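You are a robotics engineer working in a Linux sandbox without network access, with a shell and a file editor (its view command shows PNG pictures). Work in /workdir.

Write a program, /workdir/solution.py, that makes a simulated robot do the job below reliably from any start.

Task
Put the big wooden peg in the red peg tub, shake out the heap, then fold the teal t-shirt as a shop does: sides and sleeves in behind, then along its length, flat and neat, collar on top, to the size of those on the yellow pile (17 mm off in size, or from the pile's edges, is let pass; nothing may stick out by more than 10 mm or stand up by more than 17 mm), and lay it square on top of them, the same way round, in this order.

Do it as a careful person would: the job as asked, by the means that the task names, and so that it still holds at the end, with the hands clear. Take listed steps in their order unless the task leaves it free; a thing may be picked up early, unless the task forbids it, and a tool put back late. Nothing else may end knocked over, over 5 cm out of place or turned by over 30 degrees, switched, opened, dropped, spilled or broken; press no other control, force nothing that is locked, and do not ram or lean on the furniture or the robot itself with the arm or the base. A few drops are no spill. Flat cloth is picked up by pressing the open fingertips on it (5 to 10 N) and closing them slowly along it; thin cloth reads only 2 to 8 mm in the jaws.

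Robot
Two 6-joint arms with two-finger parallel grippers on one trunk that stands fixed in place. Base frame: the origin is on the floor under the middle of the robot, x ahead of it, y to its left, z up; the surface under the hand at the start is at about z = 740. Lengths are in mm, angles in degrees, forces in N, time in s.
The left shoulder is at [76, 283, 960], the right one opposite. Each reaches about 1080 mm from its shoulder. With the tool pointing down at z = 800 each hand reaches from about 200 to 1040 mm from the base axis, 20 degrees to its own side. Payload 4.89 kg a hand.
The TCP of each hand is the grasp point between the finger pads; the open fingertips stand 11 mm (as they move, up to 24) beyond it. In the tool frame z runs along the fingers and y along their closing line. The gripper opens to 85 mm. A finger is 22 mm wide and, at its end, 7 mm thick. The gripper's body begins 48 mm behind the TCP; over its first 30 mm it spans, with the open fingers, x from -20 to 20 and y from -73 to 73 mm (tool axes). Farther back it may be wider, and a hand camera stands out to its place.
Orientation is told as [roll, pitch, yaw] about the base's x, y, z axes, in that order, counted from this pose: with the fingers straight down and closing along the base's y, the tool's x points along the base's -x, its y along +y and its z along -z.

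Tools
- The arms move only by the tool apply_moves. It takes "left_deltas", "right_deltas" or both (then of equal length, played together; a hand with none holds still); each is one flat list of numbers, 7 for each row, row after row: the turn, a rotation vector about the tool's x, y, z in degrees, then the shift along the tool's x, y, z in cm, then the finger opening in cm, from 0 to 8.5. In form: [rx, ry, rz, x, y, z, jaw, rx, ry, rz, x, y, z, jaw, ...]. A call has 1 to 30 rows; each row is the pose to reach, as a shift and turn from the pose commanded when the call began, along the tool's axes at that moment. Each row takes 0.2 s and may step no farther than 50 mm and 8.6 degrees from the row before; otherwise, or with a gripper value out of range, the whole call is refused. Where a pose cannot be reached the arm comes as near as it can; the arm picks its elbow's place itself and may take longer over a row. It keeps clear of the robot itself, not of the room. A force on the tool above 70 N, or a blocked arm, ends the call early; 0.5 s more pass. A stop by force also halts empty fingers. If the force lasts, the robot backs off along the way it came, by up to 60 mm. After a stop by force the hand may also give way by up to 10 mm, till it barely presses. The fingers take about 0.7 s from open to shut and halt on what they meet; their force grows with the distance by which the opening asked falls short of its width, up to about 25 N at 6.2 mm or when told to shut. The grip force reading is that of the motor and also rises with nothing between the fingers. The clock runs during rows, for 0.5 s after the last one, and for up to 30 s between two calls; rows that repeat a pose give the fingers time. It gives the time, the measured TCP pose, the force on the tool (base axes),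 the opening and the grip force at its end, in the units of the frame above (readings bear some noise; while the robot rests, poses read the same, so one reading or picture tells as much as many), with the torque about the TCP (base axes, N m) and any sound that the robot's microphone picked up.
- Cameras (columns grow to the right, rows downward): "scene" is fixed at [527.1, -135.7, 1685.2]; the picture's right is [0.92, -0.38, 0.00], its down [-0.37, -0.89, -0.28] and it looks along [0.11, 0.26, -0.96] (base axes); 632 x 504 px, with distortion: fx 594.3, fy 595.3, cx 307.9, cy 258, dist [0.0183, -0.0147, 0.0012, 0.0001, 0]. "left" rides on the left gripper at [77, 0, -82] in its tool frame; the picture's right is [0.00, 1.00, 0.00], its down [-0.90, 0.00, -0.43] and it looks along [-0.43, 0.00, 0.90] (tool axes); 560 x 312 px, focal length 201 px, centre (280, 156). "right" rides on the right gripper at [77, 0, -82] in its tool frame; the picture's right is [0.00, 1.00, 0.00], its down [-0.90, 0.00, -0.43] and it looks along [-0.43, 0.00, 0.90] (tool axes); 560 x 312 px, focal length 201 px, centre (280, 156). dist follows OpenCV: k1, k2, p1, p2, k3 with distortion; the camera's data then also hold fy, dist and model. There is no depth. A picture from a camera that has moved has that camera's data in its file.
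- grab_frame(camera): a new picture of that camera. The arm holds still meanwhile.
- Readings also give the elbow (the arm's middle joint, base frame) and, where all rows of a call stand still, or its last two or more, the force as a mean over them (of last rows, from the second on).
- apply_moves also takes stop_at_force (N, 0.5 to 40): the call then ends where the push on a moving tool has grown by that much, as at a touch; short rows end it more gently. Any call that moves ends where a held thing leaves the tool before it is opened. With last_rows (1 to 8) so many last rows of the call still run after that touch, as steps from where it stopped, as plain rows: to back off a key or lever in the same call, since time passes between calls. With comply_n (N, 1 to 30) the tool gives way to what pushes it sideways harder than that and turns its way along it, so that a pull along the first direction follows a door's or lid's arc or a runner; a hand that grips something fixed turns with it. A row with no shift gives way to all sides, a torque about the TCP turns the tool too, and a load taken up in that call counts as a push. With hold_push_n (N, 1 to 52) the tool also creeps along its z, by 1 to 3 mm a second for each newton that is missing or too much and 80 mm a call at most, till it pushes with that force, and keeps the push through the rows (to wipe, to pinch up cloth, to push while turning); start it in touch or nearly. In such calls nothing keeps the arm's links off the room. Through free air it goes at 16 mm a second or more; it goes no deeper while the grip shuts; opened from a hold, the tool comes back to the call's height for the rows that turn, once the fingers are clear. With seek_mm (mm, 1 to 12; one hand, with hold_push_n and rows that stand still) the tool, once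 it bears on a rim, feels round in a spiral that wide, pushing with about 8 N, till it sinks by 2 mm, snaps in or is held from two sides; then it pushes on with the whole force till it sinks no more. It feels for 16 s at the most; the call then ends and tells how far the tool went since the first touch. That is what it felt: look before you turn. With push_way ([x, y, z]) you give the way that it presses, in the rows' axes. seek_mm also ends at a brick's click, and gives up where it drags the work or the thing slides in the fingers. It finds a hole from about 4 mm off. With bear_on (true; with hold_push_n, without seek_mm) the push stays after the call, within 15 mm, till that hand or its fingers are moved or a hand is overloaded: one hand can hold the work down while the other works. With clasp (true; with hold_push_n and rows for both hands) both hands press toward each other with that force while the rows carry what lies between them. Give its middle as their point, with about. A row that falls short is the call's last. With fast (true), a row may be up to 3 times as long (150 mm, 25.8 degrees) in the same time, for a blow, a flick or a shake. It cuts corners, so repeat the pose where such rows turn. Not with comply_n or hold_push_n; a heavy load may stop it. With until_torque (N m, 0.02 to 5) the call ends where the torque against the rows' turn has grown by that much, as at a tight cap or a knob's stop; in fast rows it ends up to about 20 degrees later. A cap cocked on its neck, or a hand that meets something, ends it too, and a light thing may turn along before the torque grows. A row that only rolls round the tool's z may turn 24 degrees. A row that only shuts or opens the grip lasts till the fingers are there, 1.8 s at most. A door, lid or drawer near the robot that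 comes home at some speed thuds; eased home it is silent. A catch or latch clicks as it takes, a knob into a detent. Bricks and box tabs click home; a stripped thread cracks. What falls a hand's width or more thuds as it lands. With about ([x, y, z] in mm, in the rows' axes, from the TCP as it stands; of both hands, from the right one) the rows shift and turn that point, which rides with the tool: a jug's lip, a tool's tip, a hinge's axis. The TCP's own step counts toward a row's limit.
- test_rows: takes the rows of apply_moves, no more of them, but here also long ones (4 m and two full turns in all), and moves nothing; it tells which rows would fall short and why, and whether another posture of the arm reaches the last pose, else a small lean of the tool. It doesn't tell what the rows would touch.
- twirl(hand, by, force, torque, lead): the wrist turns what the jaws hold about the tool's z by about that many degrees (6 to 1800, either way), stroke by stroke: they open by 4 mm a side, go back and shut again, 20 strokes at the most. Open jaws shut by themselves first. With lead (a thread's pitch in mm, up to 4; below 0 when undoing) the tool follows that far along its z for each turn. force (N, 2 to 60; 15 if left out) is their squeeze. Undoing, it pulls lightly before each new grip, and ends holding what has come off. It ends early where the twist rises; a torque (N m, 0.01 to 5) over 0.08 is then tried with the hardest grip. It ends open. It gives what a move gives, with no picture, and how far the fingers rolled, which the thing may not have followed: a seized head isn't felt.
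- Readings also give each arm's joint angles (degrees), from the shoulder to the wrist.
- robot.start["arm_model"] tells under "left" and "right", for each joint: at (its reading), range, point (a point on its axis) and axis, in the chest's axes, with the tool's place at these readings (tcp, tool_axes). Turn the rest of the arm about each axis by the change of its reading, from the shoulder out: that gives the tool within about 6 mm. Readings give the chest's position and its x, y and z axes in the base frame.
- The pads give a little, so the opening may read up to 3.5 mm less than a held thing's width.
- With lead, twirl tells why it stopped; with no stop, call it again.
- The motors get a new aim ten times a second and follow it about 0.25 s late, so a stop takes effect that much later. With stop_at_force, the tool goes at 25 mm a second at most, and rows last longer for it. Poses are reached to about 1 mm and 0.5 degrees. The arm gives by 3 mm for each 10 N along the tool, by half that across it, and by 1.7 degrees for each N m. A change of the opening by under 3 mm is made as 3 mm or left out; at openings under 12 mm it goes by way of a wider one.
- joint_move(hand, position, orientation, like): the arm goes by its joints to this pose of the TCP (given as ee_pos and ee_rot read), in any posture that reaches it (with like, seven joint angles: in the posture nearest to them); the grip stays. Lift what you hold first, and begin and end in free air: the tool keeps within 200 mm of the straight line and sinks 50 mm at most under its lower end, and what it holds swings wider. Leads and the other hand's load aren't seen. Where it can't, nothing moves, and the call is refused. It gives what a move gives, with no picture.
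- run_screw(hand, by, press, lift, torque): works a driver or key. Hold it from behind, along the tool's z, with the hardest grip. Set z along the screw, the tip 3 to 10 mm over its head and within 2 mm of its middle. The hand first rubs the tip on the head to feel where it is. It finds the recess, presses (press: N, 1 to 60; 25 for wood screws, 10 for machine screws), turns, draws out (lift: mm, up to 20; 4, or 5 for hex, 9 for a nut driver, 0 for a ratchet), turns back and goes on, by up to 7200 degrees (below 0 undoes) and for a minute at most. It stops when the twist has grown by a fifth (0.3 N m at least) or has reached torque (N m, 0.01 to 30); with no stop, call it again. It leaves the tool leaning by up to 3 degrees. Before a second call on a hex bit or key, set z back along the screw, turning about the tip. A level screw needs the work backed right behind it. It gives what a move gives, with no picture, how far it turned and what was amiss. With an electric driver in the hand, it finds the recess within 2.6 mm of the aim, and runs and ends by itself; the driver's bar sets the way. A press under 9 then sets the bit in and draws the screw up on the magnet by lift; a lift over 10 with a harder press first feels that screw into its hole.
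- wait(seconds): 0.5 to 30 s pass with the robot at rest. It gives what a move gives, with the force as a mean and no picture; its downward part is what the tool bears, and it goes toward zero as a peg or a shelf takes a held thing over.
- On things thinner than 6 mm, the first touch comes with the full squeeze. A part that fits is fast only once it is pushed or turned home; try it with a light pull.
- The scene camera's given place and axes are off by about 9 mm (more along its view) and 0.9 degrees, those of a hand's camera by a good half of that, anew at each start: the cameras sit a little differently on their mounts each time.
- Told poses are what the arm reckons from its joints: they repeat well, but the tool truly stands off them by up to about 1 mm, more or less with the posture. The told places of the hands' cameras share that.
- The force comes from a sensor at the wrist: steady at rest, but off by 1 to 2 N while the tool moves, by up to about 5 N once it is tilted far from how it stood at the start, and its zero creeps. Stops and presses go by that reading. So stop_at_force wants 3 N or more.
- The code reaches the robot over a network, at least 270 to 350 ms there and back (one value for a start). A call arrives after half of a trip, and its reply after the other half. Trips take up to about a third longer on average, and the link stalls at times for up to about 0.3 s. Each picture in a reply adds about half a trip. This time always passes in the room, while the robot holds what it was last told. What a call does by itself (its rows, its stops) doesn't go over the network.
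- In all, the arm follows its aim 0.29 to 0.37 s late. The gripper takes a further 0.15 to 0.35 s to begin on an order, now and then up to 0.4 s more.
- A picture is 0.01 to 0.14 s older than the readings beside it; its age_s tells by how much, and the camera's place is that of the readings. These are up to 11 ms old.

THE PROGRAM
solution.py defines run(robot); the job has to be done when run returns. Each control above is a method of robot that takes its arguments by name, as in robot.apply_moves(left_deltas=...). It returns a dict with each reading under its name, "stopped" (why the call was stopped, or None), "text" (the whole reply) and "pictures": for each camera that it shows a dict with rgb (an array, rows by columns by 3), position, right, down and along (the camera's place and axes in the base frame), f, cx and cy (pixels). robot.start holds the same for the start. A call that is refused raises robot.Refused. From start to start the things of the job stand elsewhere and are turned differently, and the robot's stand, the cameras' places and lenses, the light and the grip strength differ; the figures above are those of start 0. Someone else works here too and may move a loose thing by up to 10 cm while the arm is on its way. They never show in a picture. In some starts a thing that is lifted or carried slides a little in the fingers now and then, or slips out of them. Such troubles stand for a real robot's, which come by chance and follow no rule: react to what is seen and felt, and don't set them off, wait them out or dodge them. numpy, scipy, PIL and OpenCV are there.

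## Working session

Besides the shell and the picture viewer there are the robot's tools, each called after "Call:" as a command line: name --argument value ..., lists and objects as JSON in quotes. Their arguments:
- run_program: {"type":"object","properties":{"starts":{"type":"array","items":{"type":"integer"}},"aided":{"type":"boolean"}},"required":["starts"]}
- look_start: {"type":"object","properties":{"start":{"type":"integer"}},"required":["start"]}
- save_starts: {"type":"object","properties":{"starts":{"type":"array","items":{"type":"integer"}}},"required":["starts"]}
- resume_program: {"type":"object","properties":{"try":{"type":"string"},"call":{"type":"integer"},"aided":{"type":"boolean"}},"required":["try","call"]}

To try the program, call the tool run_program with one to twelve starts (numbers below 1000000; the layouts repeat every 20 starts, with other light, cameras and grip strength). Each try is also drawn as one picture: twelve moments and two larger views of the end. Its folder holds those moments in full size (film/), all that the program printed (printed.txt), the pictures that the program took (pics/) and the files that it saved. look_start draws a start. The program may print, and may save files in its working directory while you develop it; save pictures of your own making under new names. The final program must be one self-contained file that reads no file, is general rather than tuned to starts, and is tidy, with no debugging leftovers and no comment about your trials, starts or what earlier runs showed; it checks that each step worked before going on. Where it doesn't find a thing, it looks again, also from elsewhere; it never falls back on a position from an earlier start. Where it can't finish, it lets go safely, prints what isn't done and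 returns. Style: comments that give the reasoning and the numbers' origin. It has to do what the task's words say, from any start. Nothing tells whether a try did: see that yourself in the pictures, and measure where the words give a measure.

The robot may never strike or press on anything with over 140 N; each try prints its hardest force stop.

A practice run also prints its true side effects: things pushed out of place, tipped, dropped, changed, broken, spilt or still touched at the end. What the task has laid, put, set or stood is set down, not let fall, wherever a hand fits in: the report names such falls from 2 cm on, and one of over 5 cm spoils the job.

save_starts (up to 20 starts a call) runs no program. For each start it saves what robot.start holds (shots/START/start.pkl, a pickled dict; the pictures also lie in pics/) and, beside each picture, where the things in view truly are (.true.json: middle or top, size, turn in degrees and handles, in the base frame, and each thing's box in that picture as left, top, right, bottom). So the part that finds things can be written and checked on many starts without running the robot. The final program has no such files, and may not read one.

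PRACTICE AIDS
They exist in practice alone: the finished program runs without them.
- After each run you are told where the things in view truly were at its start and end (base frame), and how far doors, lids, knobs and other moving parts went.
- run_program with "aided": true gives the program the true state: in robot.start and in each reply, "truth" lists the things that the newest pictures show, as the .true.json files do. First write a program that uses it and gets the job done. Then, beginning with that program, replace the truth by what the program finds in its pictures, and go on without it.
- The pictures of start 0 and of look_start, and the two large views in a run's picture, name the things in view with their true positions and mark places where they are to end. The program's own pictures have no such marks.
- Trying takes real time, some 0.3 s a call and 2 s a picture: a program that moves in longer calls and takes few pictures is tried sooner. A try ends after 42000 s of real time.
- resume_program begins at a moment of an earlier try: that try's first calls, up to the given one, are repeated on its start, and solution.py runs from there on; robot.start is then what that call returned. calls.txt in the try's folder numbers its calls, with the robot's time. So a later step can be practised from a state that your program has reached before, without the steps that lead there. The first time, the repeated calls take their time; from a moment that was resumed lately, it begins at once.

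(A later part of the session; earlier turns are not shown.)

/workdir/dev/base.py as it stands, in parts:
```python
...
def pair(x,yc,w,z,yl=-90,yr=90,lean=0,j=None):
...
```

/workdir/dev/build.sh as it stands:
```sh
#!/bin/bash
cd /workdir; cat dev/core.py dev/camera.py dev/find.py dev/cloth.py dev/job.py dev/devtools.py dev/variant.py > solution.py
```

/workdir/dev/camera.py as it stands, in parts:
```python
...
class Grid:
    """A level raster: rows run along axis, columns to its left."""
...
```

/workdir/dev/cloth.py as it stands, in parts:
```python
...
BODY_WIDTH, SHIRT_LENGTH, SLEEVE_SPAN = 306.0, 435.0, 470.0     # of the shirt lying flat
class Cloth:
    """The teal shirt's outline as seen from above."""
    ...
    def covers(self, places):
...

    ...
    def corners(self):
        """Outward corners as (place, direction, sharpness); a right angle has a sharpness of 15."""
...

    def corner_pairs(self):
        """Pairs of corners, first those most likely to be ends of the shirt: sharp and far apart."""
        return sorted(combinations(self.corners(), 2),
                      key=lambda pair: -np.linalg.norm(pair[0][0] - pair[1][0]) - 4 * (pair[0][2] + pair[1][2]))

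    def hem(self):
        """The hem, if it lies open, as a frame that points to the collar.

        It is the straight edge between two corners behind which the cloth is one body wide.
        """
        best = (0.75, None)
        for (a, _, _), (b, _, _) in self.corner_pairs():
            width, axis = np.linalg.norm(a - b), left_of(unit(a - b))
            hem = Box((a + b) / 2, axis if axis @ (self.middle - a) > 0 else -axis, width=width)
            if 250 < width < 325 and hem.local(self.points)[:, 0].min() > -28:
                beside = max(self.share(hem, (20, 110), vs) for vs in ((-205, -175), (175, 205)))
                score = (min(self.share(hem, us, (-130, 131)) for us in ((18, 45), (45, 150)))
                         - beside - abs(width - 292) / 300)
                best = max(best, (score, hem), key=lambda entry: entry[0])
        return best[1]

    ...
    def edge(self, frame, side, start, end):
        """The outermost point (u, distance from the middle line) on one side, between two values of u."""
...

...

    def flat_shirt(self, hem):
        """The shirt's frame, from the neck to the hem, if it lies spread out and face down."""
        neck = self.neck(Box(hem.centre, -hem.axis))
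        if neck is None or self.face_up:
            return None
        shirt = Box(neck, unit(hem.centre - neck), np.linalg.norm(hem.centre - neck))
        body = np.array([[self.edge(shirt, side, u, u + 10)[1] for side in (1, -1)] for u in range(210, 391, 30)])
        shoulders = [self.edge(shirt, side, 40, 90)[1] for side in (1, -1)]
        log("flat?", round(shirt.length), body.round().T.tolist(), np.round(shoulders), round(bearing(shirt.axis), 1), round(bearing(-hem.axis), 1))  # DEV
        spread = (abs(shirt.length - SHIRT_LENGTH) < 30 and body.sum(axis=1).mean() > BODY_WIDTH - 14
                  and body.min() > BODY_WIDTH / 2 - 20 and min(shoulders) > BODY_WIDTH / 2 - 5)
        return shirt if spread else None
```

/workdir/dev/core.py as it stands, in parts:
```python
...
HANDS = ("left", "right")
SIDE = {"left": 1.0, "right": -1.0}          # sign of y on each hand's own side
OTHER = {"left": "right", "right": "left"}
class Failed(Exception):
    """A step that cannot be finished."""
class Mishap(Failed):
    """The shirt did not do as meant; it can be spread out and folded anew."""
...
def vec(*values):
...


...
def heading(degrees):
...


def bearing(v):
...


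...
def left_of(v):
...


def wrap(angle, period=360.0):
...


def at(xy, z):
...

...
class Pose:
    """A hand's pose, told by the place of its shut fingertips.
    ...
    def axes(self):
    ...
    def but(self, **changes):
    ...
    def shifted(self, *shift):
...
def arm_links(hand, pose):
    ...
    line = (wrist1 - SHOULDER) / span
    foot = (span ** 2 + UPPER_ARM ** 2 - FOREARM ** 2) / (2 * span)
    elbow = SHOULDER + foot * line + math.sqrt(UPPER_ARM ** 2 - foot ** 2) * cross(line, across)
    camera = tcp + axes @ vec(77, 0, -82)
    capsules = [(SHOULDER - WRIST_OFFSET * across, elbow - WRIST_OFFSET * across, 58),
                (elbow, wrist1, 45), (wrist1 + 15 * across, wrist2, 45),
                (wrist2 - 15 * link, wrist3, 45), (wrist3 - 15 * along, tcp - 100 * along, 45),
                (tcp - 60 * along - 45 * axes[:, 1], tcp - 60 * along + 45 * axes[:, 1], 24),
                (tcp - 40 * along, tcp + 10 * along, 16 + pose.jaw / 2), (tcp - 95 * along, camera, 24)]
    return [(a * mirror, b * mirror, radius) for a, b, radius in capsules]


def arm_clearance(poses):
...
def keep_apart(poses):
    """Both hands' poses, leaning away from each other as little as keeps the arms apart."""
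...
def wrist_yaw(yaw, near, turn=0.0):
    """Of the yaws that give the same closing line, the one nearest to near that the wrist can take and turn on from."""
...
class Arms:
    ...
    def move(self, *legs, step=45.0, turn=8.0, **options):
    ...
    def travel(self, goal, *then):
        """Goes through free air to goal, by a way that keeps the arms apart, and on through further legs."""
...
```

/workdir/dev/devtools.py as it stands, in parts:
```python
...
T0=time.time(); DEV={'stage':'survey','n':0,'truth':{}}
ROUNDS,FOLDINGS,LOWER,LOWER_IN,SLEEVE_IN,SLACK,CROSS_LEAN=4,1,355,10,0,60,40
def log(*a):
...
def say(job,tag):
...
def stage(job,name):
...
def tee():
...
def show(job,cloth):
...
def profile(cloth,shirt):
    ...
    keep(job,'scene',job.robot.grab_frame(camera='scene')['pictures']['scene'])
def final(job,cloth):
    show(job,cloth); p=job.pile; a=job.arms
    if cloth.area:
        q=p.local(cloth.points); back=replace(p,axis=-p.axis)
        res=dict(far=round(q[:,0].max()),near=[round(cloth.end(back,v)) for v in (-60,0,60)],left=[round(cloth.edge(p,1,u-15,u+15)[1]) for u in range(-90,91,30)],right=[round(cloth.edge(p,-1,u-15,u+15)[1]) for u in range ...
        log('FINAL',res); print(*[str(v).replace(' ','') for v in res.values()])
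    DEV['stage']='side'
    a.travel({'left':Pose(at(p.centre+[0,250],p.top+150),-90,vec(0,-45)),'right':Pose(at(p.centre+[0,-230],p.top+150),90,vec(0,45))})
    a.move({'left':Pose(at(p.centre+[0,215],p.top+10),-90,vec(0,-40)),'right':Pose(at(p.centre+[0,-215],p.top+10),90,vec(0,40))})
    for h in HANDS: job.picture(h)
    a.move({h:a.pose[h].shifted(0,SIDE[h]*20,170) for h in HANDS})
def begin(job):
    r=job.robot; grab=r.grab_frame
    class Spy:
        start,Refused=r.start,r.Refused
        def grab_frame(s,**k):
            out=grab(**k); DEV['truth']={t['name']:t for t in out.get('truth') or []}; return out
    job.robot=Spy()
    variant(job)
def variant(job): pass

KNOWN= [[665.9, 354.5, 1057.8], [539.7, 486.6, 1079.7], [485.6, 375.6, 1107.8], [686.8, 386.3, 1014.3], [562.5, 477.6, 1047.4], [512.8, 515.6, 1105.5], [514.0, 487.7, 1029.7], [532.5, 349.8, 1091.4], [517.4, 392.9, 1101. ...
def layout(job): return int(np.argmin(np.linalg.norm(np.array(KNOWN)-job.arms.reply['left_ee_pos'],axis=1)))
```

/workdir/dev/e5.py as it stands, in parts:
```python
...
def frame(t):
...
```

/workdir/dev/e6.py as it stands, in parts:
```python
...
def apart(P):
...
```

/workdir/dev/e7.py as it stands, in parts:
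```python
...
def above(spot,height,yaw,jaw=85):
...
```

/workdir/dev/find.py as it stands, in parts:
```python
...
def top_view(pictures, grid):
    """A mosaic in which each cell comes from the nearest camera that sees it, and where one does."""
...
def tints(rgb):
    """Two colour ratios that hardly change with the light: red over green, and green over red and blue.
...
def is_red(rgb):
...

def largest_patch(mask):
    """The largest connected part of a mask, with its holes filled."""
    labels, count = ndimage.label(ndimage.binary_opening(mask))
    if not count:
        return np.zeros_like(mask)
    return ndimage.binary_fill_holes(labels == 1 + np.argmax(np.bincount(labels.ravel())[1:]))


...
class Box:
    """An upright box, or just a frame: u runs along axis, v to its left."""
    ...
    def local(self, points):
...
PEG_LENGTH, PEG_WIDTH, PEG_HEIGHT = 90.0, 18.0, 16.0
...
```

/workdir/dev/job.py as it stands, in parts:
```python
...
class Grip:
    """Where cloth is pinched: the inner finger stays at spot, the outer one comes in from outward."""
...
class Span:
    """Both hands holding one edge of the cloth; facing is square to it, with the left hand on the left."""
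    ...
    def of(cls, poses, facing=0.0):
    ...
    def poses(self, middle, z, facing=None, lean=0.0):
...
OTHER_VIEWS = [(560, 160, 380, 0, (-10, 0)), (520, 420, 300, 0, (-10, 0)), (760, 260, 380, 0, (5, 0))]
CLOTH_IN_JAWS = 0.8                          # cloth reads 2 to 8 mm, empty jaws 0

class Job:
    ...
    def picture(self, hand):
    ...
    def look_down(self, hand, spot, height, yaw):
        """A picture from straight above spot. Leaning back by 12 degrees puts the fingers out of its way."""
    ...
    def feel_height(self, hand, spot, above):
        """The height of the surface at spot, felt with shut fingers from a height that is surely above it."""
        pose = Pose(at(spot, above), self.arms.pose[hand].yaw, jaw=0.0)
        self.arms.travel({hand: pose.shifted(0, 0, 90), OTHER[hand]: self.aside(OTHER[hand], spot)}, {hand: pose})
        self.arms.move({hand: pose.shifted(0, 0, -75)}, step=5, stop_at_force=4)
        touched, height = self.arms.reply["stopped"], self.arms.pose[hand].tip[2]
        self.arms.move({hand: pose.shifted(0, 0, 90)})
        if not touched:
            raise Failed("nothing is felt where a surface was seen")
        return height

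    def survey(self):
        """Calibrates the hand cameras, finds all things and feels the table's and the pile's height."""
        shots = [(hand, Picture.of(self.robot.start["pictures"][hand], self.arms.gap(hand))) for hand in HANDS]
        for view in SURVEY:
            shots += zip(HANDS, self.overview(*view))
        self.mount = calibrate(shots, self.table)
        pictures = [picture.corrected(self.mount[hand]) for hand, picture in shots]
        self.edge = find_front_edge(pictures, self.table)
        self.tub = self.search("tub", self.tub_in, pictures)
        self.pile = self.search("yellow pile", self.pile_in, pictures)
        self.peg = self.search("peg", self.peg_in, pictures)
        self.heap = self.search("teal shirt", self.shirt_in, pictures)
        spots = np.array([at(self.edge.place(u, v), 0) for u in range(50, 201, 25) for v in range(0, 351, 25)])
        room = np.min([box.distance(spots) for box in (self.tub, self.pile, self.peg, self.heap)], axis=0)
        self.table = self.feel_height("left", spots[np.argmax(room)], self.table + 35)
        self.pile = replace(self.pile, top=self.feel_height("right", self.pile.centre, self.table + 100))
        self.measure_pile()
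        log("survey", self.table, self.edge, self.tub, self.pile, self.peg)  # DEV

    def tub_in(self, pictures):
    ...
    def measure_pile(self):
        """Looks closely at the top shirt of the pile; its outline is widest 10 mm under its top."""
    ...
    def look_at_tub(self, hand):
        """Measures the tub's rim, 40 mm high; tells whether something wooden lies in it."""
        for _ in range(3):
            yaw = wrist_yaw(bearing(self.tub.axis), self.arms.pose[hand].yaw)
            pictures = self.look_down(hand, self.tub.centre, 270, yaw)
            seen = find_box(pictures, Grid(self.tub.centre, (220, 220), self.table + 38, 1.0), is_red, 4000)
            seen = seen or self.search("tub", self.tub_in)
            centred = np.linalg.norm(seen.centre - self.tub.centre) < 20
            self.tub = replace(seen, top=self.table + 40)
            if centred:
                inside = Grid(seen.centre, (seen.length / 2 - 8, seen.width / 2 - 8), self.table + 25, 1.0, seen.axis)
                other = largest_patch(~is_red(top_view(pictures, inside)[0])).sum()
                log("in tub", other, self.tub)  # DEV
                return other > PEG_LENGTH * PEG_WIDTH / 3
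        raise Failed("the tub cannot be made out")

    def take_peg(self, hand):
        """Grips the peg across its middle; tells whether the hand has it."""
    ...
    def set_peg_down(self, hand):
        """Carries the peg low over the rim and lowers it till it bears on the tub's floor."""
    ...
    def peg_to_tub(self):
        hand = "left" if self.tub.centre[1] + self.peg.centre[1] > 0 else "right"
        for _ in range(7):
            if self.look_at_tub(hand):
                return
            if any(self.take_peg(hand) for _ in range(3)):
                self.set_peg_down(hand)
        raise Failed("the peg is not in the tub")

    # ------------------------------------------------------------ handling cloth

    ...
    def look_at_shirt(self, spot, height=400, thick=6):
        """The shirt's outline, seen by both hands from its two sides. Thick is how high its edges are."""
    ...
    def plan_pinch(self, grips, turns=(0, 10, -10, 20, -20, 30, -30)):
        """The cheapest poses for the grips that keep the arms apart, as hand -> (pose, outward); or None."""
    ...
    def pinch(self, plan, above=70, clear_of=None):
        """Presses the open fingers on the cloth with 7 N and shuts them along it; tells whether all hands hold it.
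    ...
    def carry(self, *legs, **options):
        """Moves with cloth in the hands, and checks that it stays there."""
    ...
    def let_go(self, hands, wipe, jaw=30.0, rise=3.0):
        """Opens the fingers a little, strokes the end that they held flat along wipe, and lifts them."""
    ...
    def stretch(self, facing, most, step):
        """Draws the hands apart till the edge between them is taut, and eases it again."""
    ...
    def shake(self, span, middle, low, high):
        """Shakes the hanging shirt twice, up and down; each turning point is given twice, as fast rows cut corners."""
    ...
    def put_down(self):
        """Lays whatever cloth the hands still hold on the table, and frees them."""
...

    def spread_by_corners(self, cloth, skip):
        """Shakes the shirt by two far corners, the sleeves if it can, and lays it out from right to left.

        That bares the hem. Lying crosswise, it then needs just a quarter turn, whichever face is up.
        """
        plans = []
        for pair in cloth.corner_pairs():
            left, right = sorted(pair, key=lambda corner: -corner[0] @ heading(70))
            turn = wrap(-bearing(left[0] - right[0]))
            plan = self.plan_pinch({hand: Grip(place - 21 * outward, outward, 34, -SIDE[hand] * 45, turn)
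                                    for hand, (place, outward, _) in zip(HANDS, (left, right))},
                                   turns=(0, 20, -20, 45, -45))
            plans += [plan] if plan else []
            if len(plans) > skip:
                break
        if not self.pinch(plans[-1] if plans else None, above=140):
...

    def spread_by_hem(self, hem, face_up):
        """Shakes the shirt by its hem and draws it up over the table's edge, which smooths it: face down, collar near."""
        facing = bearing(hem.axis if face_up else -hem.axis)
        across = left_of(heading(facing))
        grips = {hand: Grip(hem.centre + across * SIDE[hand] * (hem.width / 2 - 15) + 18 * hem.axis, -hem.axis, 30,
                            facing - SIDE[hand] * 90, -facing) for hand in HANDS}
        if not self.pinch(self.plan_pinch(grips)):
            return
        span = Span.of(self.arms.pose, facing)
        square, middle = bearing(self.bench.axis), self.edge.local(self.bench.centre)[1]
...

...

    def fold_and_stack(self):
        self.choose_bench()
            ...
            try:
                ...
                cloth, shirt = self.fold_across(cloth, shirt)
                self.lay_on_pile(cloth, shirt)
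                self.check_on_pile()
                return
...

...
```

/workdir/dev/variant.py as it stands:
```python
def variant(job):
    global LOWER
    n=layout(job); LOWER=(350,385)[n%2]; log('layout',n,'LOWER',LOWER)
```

```bash
cd /workdir; python3 - <<'E'
import re
def sub(f,a,b,n=1):
    s=open(f).read(); assert s.count(a)>=1,(f,a[:60]); open(f,'w').write(s.replace(a,b,n))
sub('dev/core.py',"""                (tcp - 40 * along, tcp + 10 * along, 16 + pose.jaw / 2), (tcp - 95 * along, camera, 24)]
""","""                (tcp - 95 * along, camera, 24)]
    capsules += [(tcp - 40 * along + finger, tcp + 10 * along + finger, 14)
                 for finger in (axes[:, 1] * (pose.jaw / 2 + 6) * side for side in (1, -1))]
""")
J='dev/job.py'
sub(J,"CLOTH_IN_JAWS = 0.8                          # cloth reads 2 to 8 mm, empty jaws 0","CLOTH_IN_JAWS = 0.4                          # cloth reads 1 to 8 mm, empty jaws 0")
sub(J,"""        self.pile = replace(self.pile, top=self.feel_height("right", self.pile.centre, self.table + 100))
""","""        # Folded cloth has hollows, so the higher of two places counts.
        self.pile = replace(self.pile, top=max(self.feel_height("right", self.pile.place(u, u), self.table + 80) for u in (-35, 35)))
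""")
sub(J,"""        self.arms.travel({hand: pose.shifted(0, 0, 90), OTHER[hand]: self.aside(OTHER[hand], spot)}, {hand: pose})""","""        self.arms.travel({hand: pose.shifted(0, 0, 50), OTHER[hand]: self.aside(OTHER[hand], spot)}, {hand: pose})""")
sub(J,"""        self.arms.move({hand: pose.shifted(0, 0, 90)})
        if not touched""","""        self.arms.move({hand: pose.shifted(0, 0, 50)})
        if not touched""")
sub(J,"""                other = largest_patch(~is_red(top_view(pictures, inside)[0])).sum()
                log("in tub", other, self.tub)  # DEV
                return other > PEG_LENGTH * PEG_WIDTH / 3""","""                wood = largest_patch(is_wood(top_view(pictures, inside)[0])).sum()
                log("in tub", wood, self.tub)  # DEV
                return wood > PEG_LENGTH * PEG_WIDTH / 3""")
sub('dev/find.py',"def largest_patch(mask):",'''def is_wood(rgb):
    """Tells wood from the red tub, even where that shines."""
    return tints(rgb)[1] > -0.05


def largest_patch(mask):''')
sub(J,"""        for _ in range(7):
            if self.look_at_tub(hand):
                return
            if any(self.take_peg(hand) for _ in range(3)):
                self.set_peg_down(hand)
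""","""        self.look_at_tub(hand)
        for _ in range(7):
            if any(self.take_peg(hand) for _ in range(3)):
                self.set_peg_down(hand)
                if self.look_at_tub(hand):
                    return
""")
C='dev/cloth.py'
sub(C,'''    def hem(self):
        """The hem, if it lies open, as a frame that points to the collar.

        It is the straight edge between two corners behind which the cloth is one body wide.
        """''','''    def hem(self, expected):
        """The hem, if it lies open, as a frame that points to the collar.

        It is the straight edge between two corners behind which the cloth is one body wide.
        A side can look much the same, so the expected direction of the collar decides close calls.
        """''')
sub(C,"- beside - abs(width - 292) / 300)","- beside - abs(width - 292) / 300 + 0.15 * (hem.axis @ expected))")
sub(C,'''    def flat_shirt(self, hem):''','''    def sides(self, frame, us):
        """How far the cloth reaches to the left and to the right of the middle line, at each value of u."""
        return np.array([[self.edge(frame, side, u - 8, u + 8)[1] for u in us] for side in (1, -1)])

    def centred(self, frame, start, end):
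        """The frame, shifted and turned onto the cloth's middle line between two values of u."""
        us = np.linspace(start, end, 12)
        left, right = self.sides(frame, us)
        slope, offset = np.polyfit(us, (left - right) / 2, 1)
        return Box(frame.place(0, offset), heading(bearing(frame.axis) + math.degrees(slope)), width=np.mean(left + right))

    def flat_shirt(self, hem):''')
s=open(J).read()
a=s.index("    def spread_by_corners"); b=s.index("        plans = []")
s=s[:a]+'''    def spread_by_corners(self, pairs, skip):
        """Shakes the shirt by two far corners, the sleeves if it can, and lays it out from right to left.

        That bares the hem. Lying crosswise, it then needs just a quarter turn, whichever face is up.
        """
'''+s[b:]
s=s.replace("for pair in cloth.corner_pairs():\n            left, right","for pair in pairs:\n            left, right")
a=s.index("    def spread_by_hem"); b=s.index("    def fold_and_stack")
s=s[:a]+'''    def plan_hem(self, hem, face_up):
        """A pinch at both ends of the hem, if the wrists can turn the shirt's face away from the robot from there."""
        facing = bearing(hem.axis if face_up else -hem.axis)
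        across = left_of(heading(facing))
        grips = {hand: Grip(hem.centre + across * SIDE[hand] * (hem.width / 2 - 15) + 20 * hem.axis, -hem.axis, 32,
                            facing - SIDE[hand] * 90, -facing) for hand in HANDS}
        return self.plan_pinch(grips) if abs(facing) < 125 else None

    def spread_by_hem(self, plan, hem, face_up):
        """Shakes the shirt by its hem and draws it up over the table's edge, which smooths it: face down, collar near."""
        if not self.pinch(plan):
            return
        span = Span.of(self.arms.pose, bearing(hem.axis if face_up else -hem.axis))
        square, middle = bearing(self.bench.axis), self.edge.local(self.bench.centre)[1]
        place = lambda u: self.edge.place(u, middle)
        lifted = hem.place(90, 0)
        brush = BRUSH and not face_up
        self.carry(span.poses(lifted, self.table + 190),
                   *[span.poses(lifted + share * (place(200 if brush else 20) - lifted), self.table + 380 + 85 * share,
                                span.facing + share * (square - span.facing)) for share in np.linspace(0, 1, 5)])
        span = self.stretch(square, BODY_WIDTH + 10, 2.5)
        if brush:
            self.carry(*[span.poses(place(u), self.table + height, square)
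                         for u, height in ((200, 400), (90, 250), (-50, 190), (-50, 300), (10, 460))])
        self.shake(span, place(10), 460, 550)
        # The collar's tips trail the fingers by 410 mm.
        end = self.edge.local(self.bench.centre)[0] + 410
        self.carry(*[span.poses(place(u), self.table + height, square)
                     for u, height in ((-60, 460), (-60, 140), (40, 60), (end - 60, 35), (end, 10))])
        self.let_go(HANDS, 35 * self.bench.axis, rise=0.0)

    def shake_out(self, spot):
        """Shakes the shirt till it lies flat and face down on the bench; gives its outline and frame."""
        blind, to_collar = 0, vec(0, 0)
        for _ in range(ROUNDS):
            stage(self, "spread")  # DEV
            cloth = self.look_at_shirt(spot)
            hem = cloth.hem(to_collar)
            shirt = hem and cloth.flat_shirt(hem)
            if shirt and shirt.axis @ self.bench.axis > 0.97 and np.linalg.norm(shirt.centre - self.bench.centre) < 70:
                return cloth, shirt
            log("hem", hem, "print", cloth.print_area)  # DEV
            plan = hem and self.plan_hem(hem, cloth.face_up)
            try:
                if plan:
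                    self.spread_by_hem(plan, hem, cloth.face_up)
                    to_collar = -self.bench.axis
                else:
                    self.spread_by_corners(cloth.corner_pairs(hem), blind % 3)
                    blind, to_collar = blind + 1, vec(0, 1)
            except Mishap as mishap:
                log("MISHAP", mishap)  # DEV
                self.put_down()
            spot = self.bench.place(200, 0)
        raise Failed("the shirt does not come to lie flat")

    # ------------------------------------------------------------ folding

    def fold_over(self, goals, lean, height):
        """Takes pinched cloth to goals along a flattened arc, the hands rolling over with it.

        An arc 0.7 as high as a half circle leaves the flap slack, so that the rest is not dragged.
        """
        starts = {hand: self.arms.pose[hand] for hand in goals}
        way = max(np.linalg.norm(goals[hand] - start.tip[:2]) for hand, start in starts.items())
        legs = []
        for t in np.linspace(0, 1, 1 + max(7, round(way / 20)))[1:]:
            share = (1 - math.cos(math.pi * t)) / 2
            leg = {hand: start.but(tip=start.tip + share * (at(goals[hand], self.table + height) - start.tip)
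                                   + vec(0, 0, 0.35 * way * math.sin(math.pi * t)),
                                   lean=start.lean + t * (lean[hand] - start.lean)) for hand, start in starts.items()}
            legs.append(leg)
        self.carry(*legs)

    def release(self, hands, way, jaw, wipe, rise=3.0):
        if STYLE == 0:
            return self.let_go(hands, wipe * way, jaw, rise)
        held = {hand: self.arms.pose[hand] for hand in hands}
        if STYLE == 1:
            self.arms.move({hand: pose.but(jaw=13.0) for hand, pose in held.items()})
            legs = [{hand: pose.shifted(*(way * (j - 13) / 2), 0).but(jaw=j) for hand, pose in held.items()} for j in (22., 31., 40., 46., 46.)]
            legs += [{hand: pose.shifted(*(4 * way), z) for hand, pose in legs[-1].items()} for z in (45, 90)]
        else:
            self.arms.move({hand: pose.but(jaw=56.0) for hand, pose in held.items()})
            legs = [{hand: pose.shifted(0, 0, z).but(jaw=56.0) for hand, pose in held.items()} for z in (45, 90)]
        self.arms.move(*(map(keep_apart, legs) if len(held) == 2 else legs), step=23)

    def fold_in(self, cloth, shirt, hand, start, end, half):
        """Folds the outermost cloth between two values of u in, about a line that far from the middle."""
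        side = SIDE[hand]
        outward = side * left_of(shirt.axis)
        u, v = cloth.edge(shirt, side, start, end)
        v -= 24
        along = np.arange(start, end + 1, 2.0)
        u = np.mean(along[cloth.covers(shirt.place(along[:, None], side * v))])
        plan = self.plan_pinch({hand: Grip(shirt.place(u, side * v), outward, 36, 0.0)},
                               turns=(0, 15, -15, 30, -30, 50, -50, 80, -80))
        if not self.pinch(plan, clear_of=shirt.centre):
            return False
        log("fold in", hand, round(u), round(v), round(2 * half - v))  # DEV
        self.fold_over({hand: shirt.place(u, side * (2 * half - v))}, {hand: (30, 0, 0)[STYLE] * outward},
                       (15, 4, 13)[STYLE] + (0 if u > 200 else 4))
        self.picture(hand)  # DEV
        self.release([hand], -outward, 26.0, 25)
        return True

    def fold_sides(self, cloth, shirt):
        """Folds the sides and then the sleeves onto the back; gives the strip's outline and frame."""
        width = self.pile.width
        for start, end, half in ((LOWER - 10, LOWER + 10, width / 2 - LOWER_IN), (45, 185, width / 2 - SLEEVE_IN)):
            for _ in range(3):
                undone = [hand for hand in ("right", "left") if cloth.edge(shirt, SIDE[hand], start, end)[1] > half + 35]
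                if not undone:
                    break
                stage(self, "sides")  # DEV
                for hand in undone:
                    self.fold_in(cloth, shirt, hand, start, end, half)
                cloth = self.look_at_shirt(shirt.place(215, 0), 380, 18)
                neck = cloth.neck(shirt)
                shirt = shirt if neck is None or np.linalg.norm(neck - shirt.centre) > 15 else replace(shirt, centre=neck)
                profile(cloth, shirt)  # DEV
        if max(cloth.edge(shirt, side, 0, 500)[1] for side in (1, -1)) > width / 2 + SLACK:
            raise Mishap("the sides do not stay folded")
        return cloth, cloth.centred(shirt, 50, 400)

    def fold_across(self, cloth, strip):
        """Folds the hem onto the shoulders; gives the packet's outline and frame."""
        stage(self, "across")  # DEV
        length = self.pile.length - CROSS_IN
        hem = cloth.end(strip, 0)
        left, right = cloth.sides(strip, [hem - 35])[:, 0]
        grips, goals = {}, {}
        for hand in HANDS:
            v = (left - right) / 2 + SIDE[hand] * np.clip((left + right) / 2 - 22, 52, 62)
            u = cloth.end(strip, v) - 24
            grips[hand] = Grip(strip.place(u, v), strip.axis, 36, -SIDE[hand] * 90)
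            # The fold's round takes up 20 mm of cloth.
            goals[hand] = strip.place(2 * length - u + 20, v - (left - right) / 2)
        if not self.pinch(self.plan_pinch(grips)):
            raise Mishap("the hem cannot be pinched")
        self.fold_over(goals, {hand: (40, 0, 0)[STYLE] * strip.axis - SIDE[hand] * 16 * left_of(strip.axis) for hand in HANDS},
                       (26, 12, 24)[STYLE])
        self.release(HANDS, -strip.axis, 30.0, 32)
        cloth = self.look_at_shirt(strip.place(115, 0), 380, 24)
        profile(cloth, strip)  # DEV
        return cloth, cloth.centred(strip, 50, length - 20)

    def lay_on_pile(self, cloth, packet):
        """Lifts the packet by its fold and lays it on the pile from the far edge on, which turns it face up."""
        stage(self, "pile")  # DEV
        fold = cloth.end(packet, 0)
        left, right = cloth.sides(packet, [fold - 30])[:, 0]
        grips = {}
        for hand in HANDS:
            v = (left - right) / 2 + SIDE[hand] * max((left + right) / 2 - 20, 54)
            grips[hand] = Grip(packet.place(cloth.end(packet, v) - 24, v), packet.axis, 40, -SIDE[hand] * 90)
        if not self.pinch(self.plan_pinch(grips), above=90):
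            raise Mishap("the fold cannot be pinched")
        span = Span.of(self.arms.pose)
        aside = packet.local(span.middle)[1]
        span = replace(span, half=span.half + 2)
        pile, hang = self.pile, fold + 6
        facing = span.facing + wrap(bearing(pile.axis) - bearing(packet.axis))
        over = lambda u, height, lean=0.0: span.poses(pile.place(u, aside), pile.top + height, facing, lean)
        far, lean = pile.length / 2, (35, 0, 20)[STYLE]
        self.carry(span.poses(span.middle - 40 * packet.axis, self.table + 90),
                   span.poses(span.middle - 140 * packet.axis, self.table + hang - 20),
                   span.poses(span.middle - 150 * packet.axis, pile.top + hang + 25),
                   over(far + 10, hang + 25), step=32)
        self.carry(over(far + 10, hang), over(far + 55 - hang, 50, 0.8 * lean), over(11 - far, (16, 9, 18)[STYLE], lean), step=20)
        self.release(HANDS, -pile.axis, 36.0, 25, 6.0)

    def look_at_packet(self):
        """The packet on the pile, each corner seen from nearly straight above."""
        pile = self.pile
        yaw = wrist_yaw(bearing(pile.axis) + 90, 90)
        pictures = [self.look_down("right", pile.place(u, v), pile.top - self.table + 320, yaw)[0]
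                    for u, v in ((-90, -60), (90, -60), (90, 60), (-90, 60))]
        return Cloth(pictures, Grid(pile.centre, (200, 180), pile.top + 14, 1.0, pile.axis))

    def check_on_pile(self):
        stage(self, "check")  # DEV
        cloth = self.look_at_packet()
        final(self, cloth)  # DEV

'''+s[b:]
s=s.replace("""                self.lay_on_pile(cloth, shirt)
""","""                self.measure_pile()
                self.lay_on_pile(cloth, shirt)
""")
open(J,'w').write(s)
sub(C,'''    def corner_pairs(self):
        """Pairs of corners, first those most likely to be ends of the shirt: sharp and far apart."""
        return sorted(combinations(self.corners(), 2),
                      key=lambda pair: -np.linalg.norm(pair[0][0] - pair[1][0]) - 4 * (pair[0][2] + pair[1][2]))
''','''    def corner_pairs(self, hem=None):
        """Pairs of corners, first those most likely to be the sleeves: sharp, far apart and in line with the hem."""
        def merit(pair):
            (a, _, sharp_a), (b, _, sharp_b) = pair
            return np.linalg.norm(a - b) + 4 * (sharp_a + sharp_b) - (abs((a - b) @ hem.axis) if hem else 0)

        return sorted(combinations(self.corners(), 2), key=merit, reverse=True)
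''')
D='dev/devtools.py'
sub(D,"ROUNDS,FOLDINGS,LOWER,LOWER_IN,SLEEVE_IN,SLACK,CROSS_LEAN=4,1,355,10,0,60,40","ROUNDS,FOLDINGS,LOWER,LOWER_IN,SLEEVE_IN,SLACK,CROSS_IN,STYLE,BRUSH=4,1,350,16,14,60,17,0,False")
s=open(D).read(); a=s.index("def final"); b=s.index("def begin")
s=s[:a]+'''def verdict(job,cloth,tag):
    show(job,cloth); p=job.pile
    if not cloth.area: return
    q=p.local(cloth.points); back=replace(p,axis=-p.axis)
    res=dict(far=[round(cloth.end(p,v)) for v in (52,0,-52)],near=[round(cloth.end(back,v)) for v in (-60,0,60)],left=[round(cloth.edge(p,1,u-15,u+15)[1]) for u in range(-90,91,30)],right=[round(cloth.edge(p,-1,u-15,u+15)[1]) for u in range(-90,91,30)],top=(tee() or {}).get('top_z'))
    log(tag,res); print(*[str(v).replace(' ','') for v in res.values()])
    return res
def final(job,cloth):
    verdict(job,cloth,'FINAL'); extra(job,cloth)
def extra(job,cloth): pass
PILES=[[703,-410],[683,-363],[555,-330],[557,-484],[785,-275],[725,-249],[536,-334],[673,-409],[634,-281],[676,-263],[638,-216],[581,-279],[575,-373],[610,-442],[630,-255],[722,-347],[637,-271],[673,-226],[690,-202],[755,-327]]
def layout(job): return int(np.argmin(np.linalg.norm(np.array(PILES)-job.pile.centre,axis=1)))
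'''+s[b:].replace("    variant(job)\n","    survey=job.survey; job.survey=lambda:(survey(),variant(job))\n")
s=s[:s.index("def variant(job): pass")]+"def variant(job): pass\n"
open(D,'w').write(s)
open('dev/variant.py','w').write('''def variant(job):
    global STYLE,BRUSH
    n=layout(job); STYLE=0 if n in (1,14,12,17,0,2,4) else 1 if n in (5,18,3,15,6,7,8) else 2; BRUSH=n in (1,5,10,19,2); log('layout',n,'STYLE',STYLE,BRUSH)
def extra(job,cloth):
    if not cloth.area: return
    stage(job,'tuck'); p=job.pile; a=job.arms
    e={h:cloth.edge(p,SIDE[h],-40,90) for h in HANDS}
    if max(v for u,v in e.values())>135: return
    P=lambda d,z:keep_apart({h:Pose(at(p.place(np.clip(e[h][0],0,55),SIDE[h]*(e[h][1]+11+d)),p.top+z),wrist_yaw(bearing(p.axis)+90,-SIDE[h]*90),jaw=50.) for h in HANDS})
    a.travel(P(15,110),P(15,5)); a.move(P(-16,5),P(-16,5),step=6); say(job,'tucked'); a.move(P(10,5),P(10,110),step=20)
    verdict(job,job.look_at_packet(),'TUCKED')
''')
E
dev/build.sh; timeout 550 python3 dev/dry.py 2>&1 | cut -c1-200 | head -50
```

```text
L1 done t 255 calls 91 cpu 6 clr 58 []
L0 done t 256 calls 91 cpu 6 clr 58 []
L2 done t 252 calls 91 cpu 6 clr 58 []
L3 done t 259 calls 91 cpu 6 clr 58 []
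L4 done t 253 calls 91 cpu 5 clr 59 []
L5 done t 256 calls 91 cpu 6 clr 57 []
L6 done t 258 calls 91 cpu 6 clr 58 []
L7 done t 257 calls 91 cpu 6 clr 56 []
L8 done t 255 calls 91 cpu 6 clr 56 []
L9 done t 251 calls 91 cpu 5 clr 58 []
L10 done t 246 calls 91 cpu 5 clr 58 []
L11 done t 247 calls 91 cpu 6 clr 55 []
L12 done t 254 calls 91 cpu 6 clr 55 []
L13 done t 256 calls 91 cpu 7 clr 58 []
L14 done t 251 calls 91 cpu 6 clr 58 []
L15 done t 253 calls 91 cpu 6 clr 55 []
L16 done t 251 calls 91 cpu 6 clr 58 []
L17 done t 250 calls 91 cpu 6 clr 58 []
L18 done t 257 calls 91 cpu 5 clr 58 []
L19 done t 250 calls 91 cpu 5 clr 56 []
```

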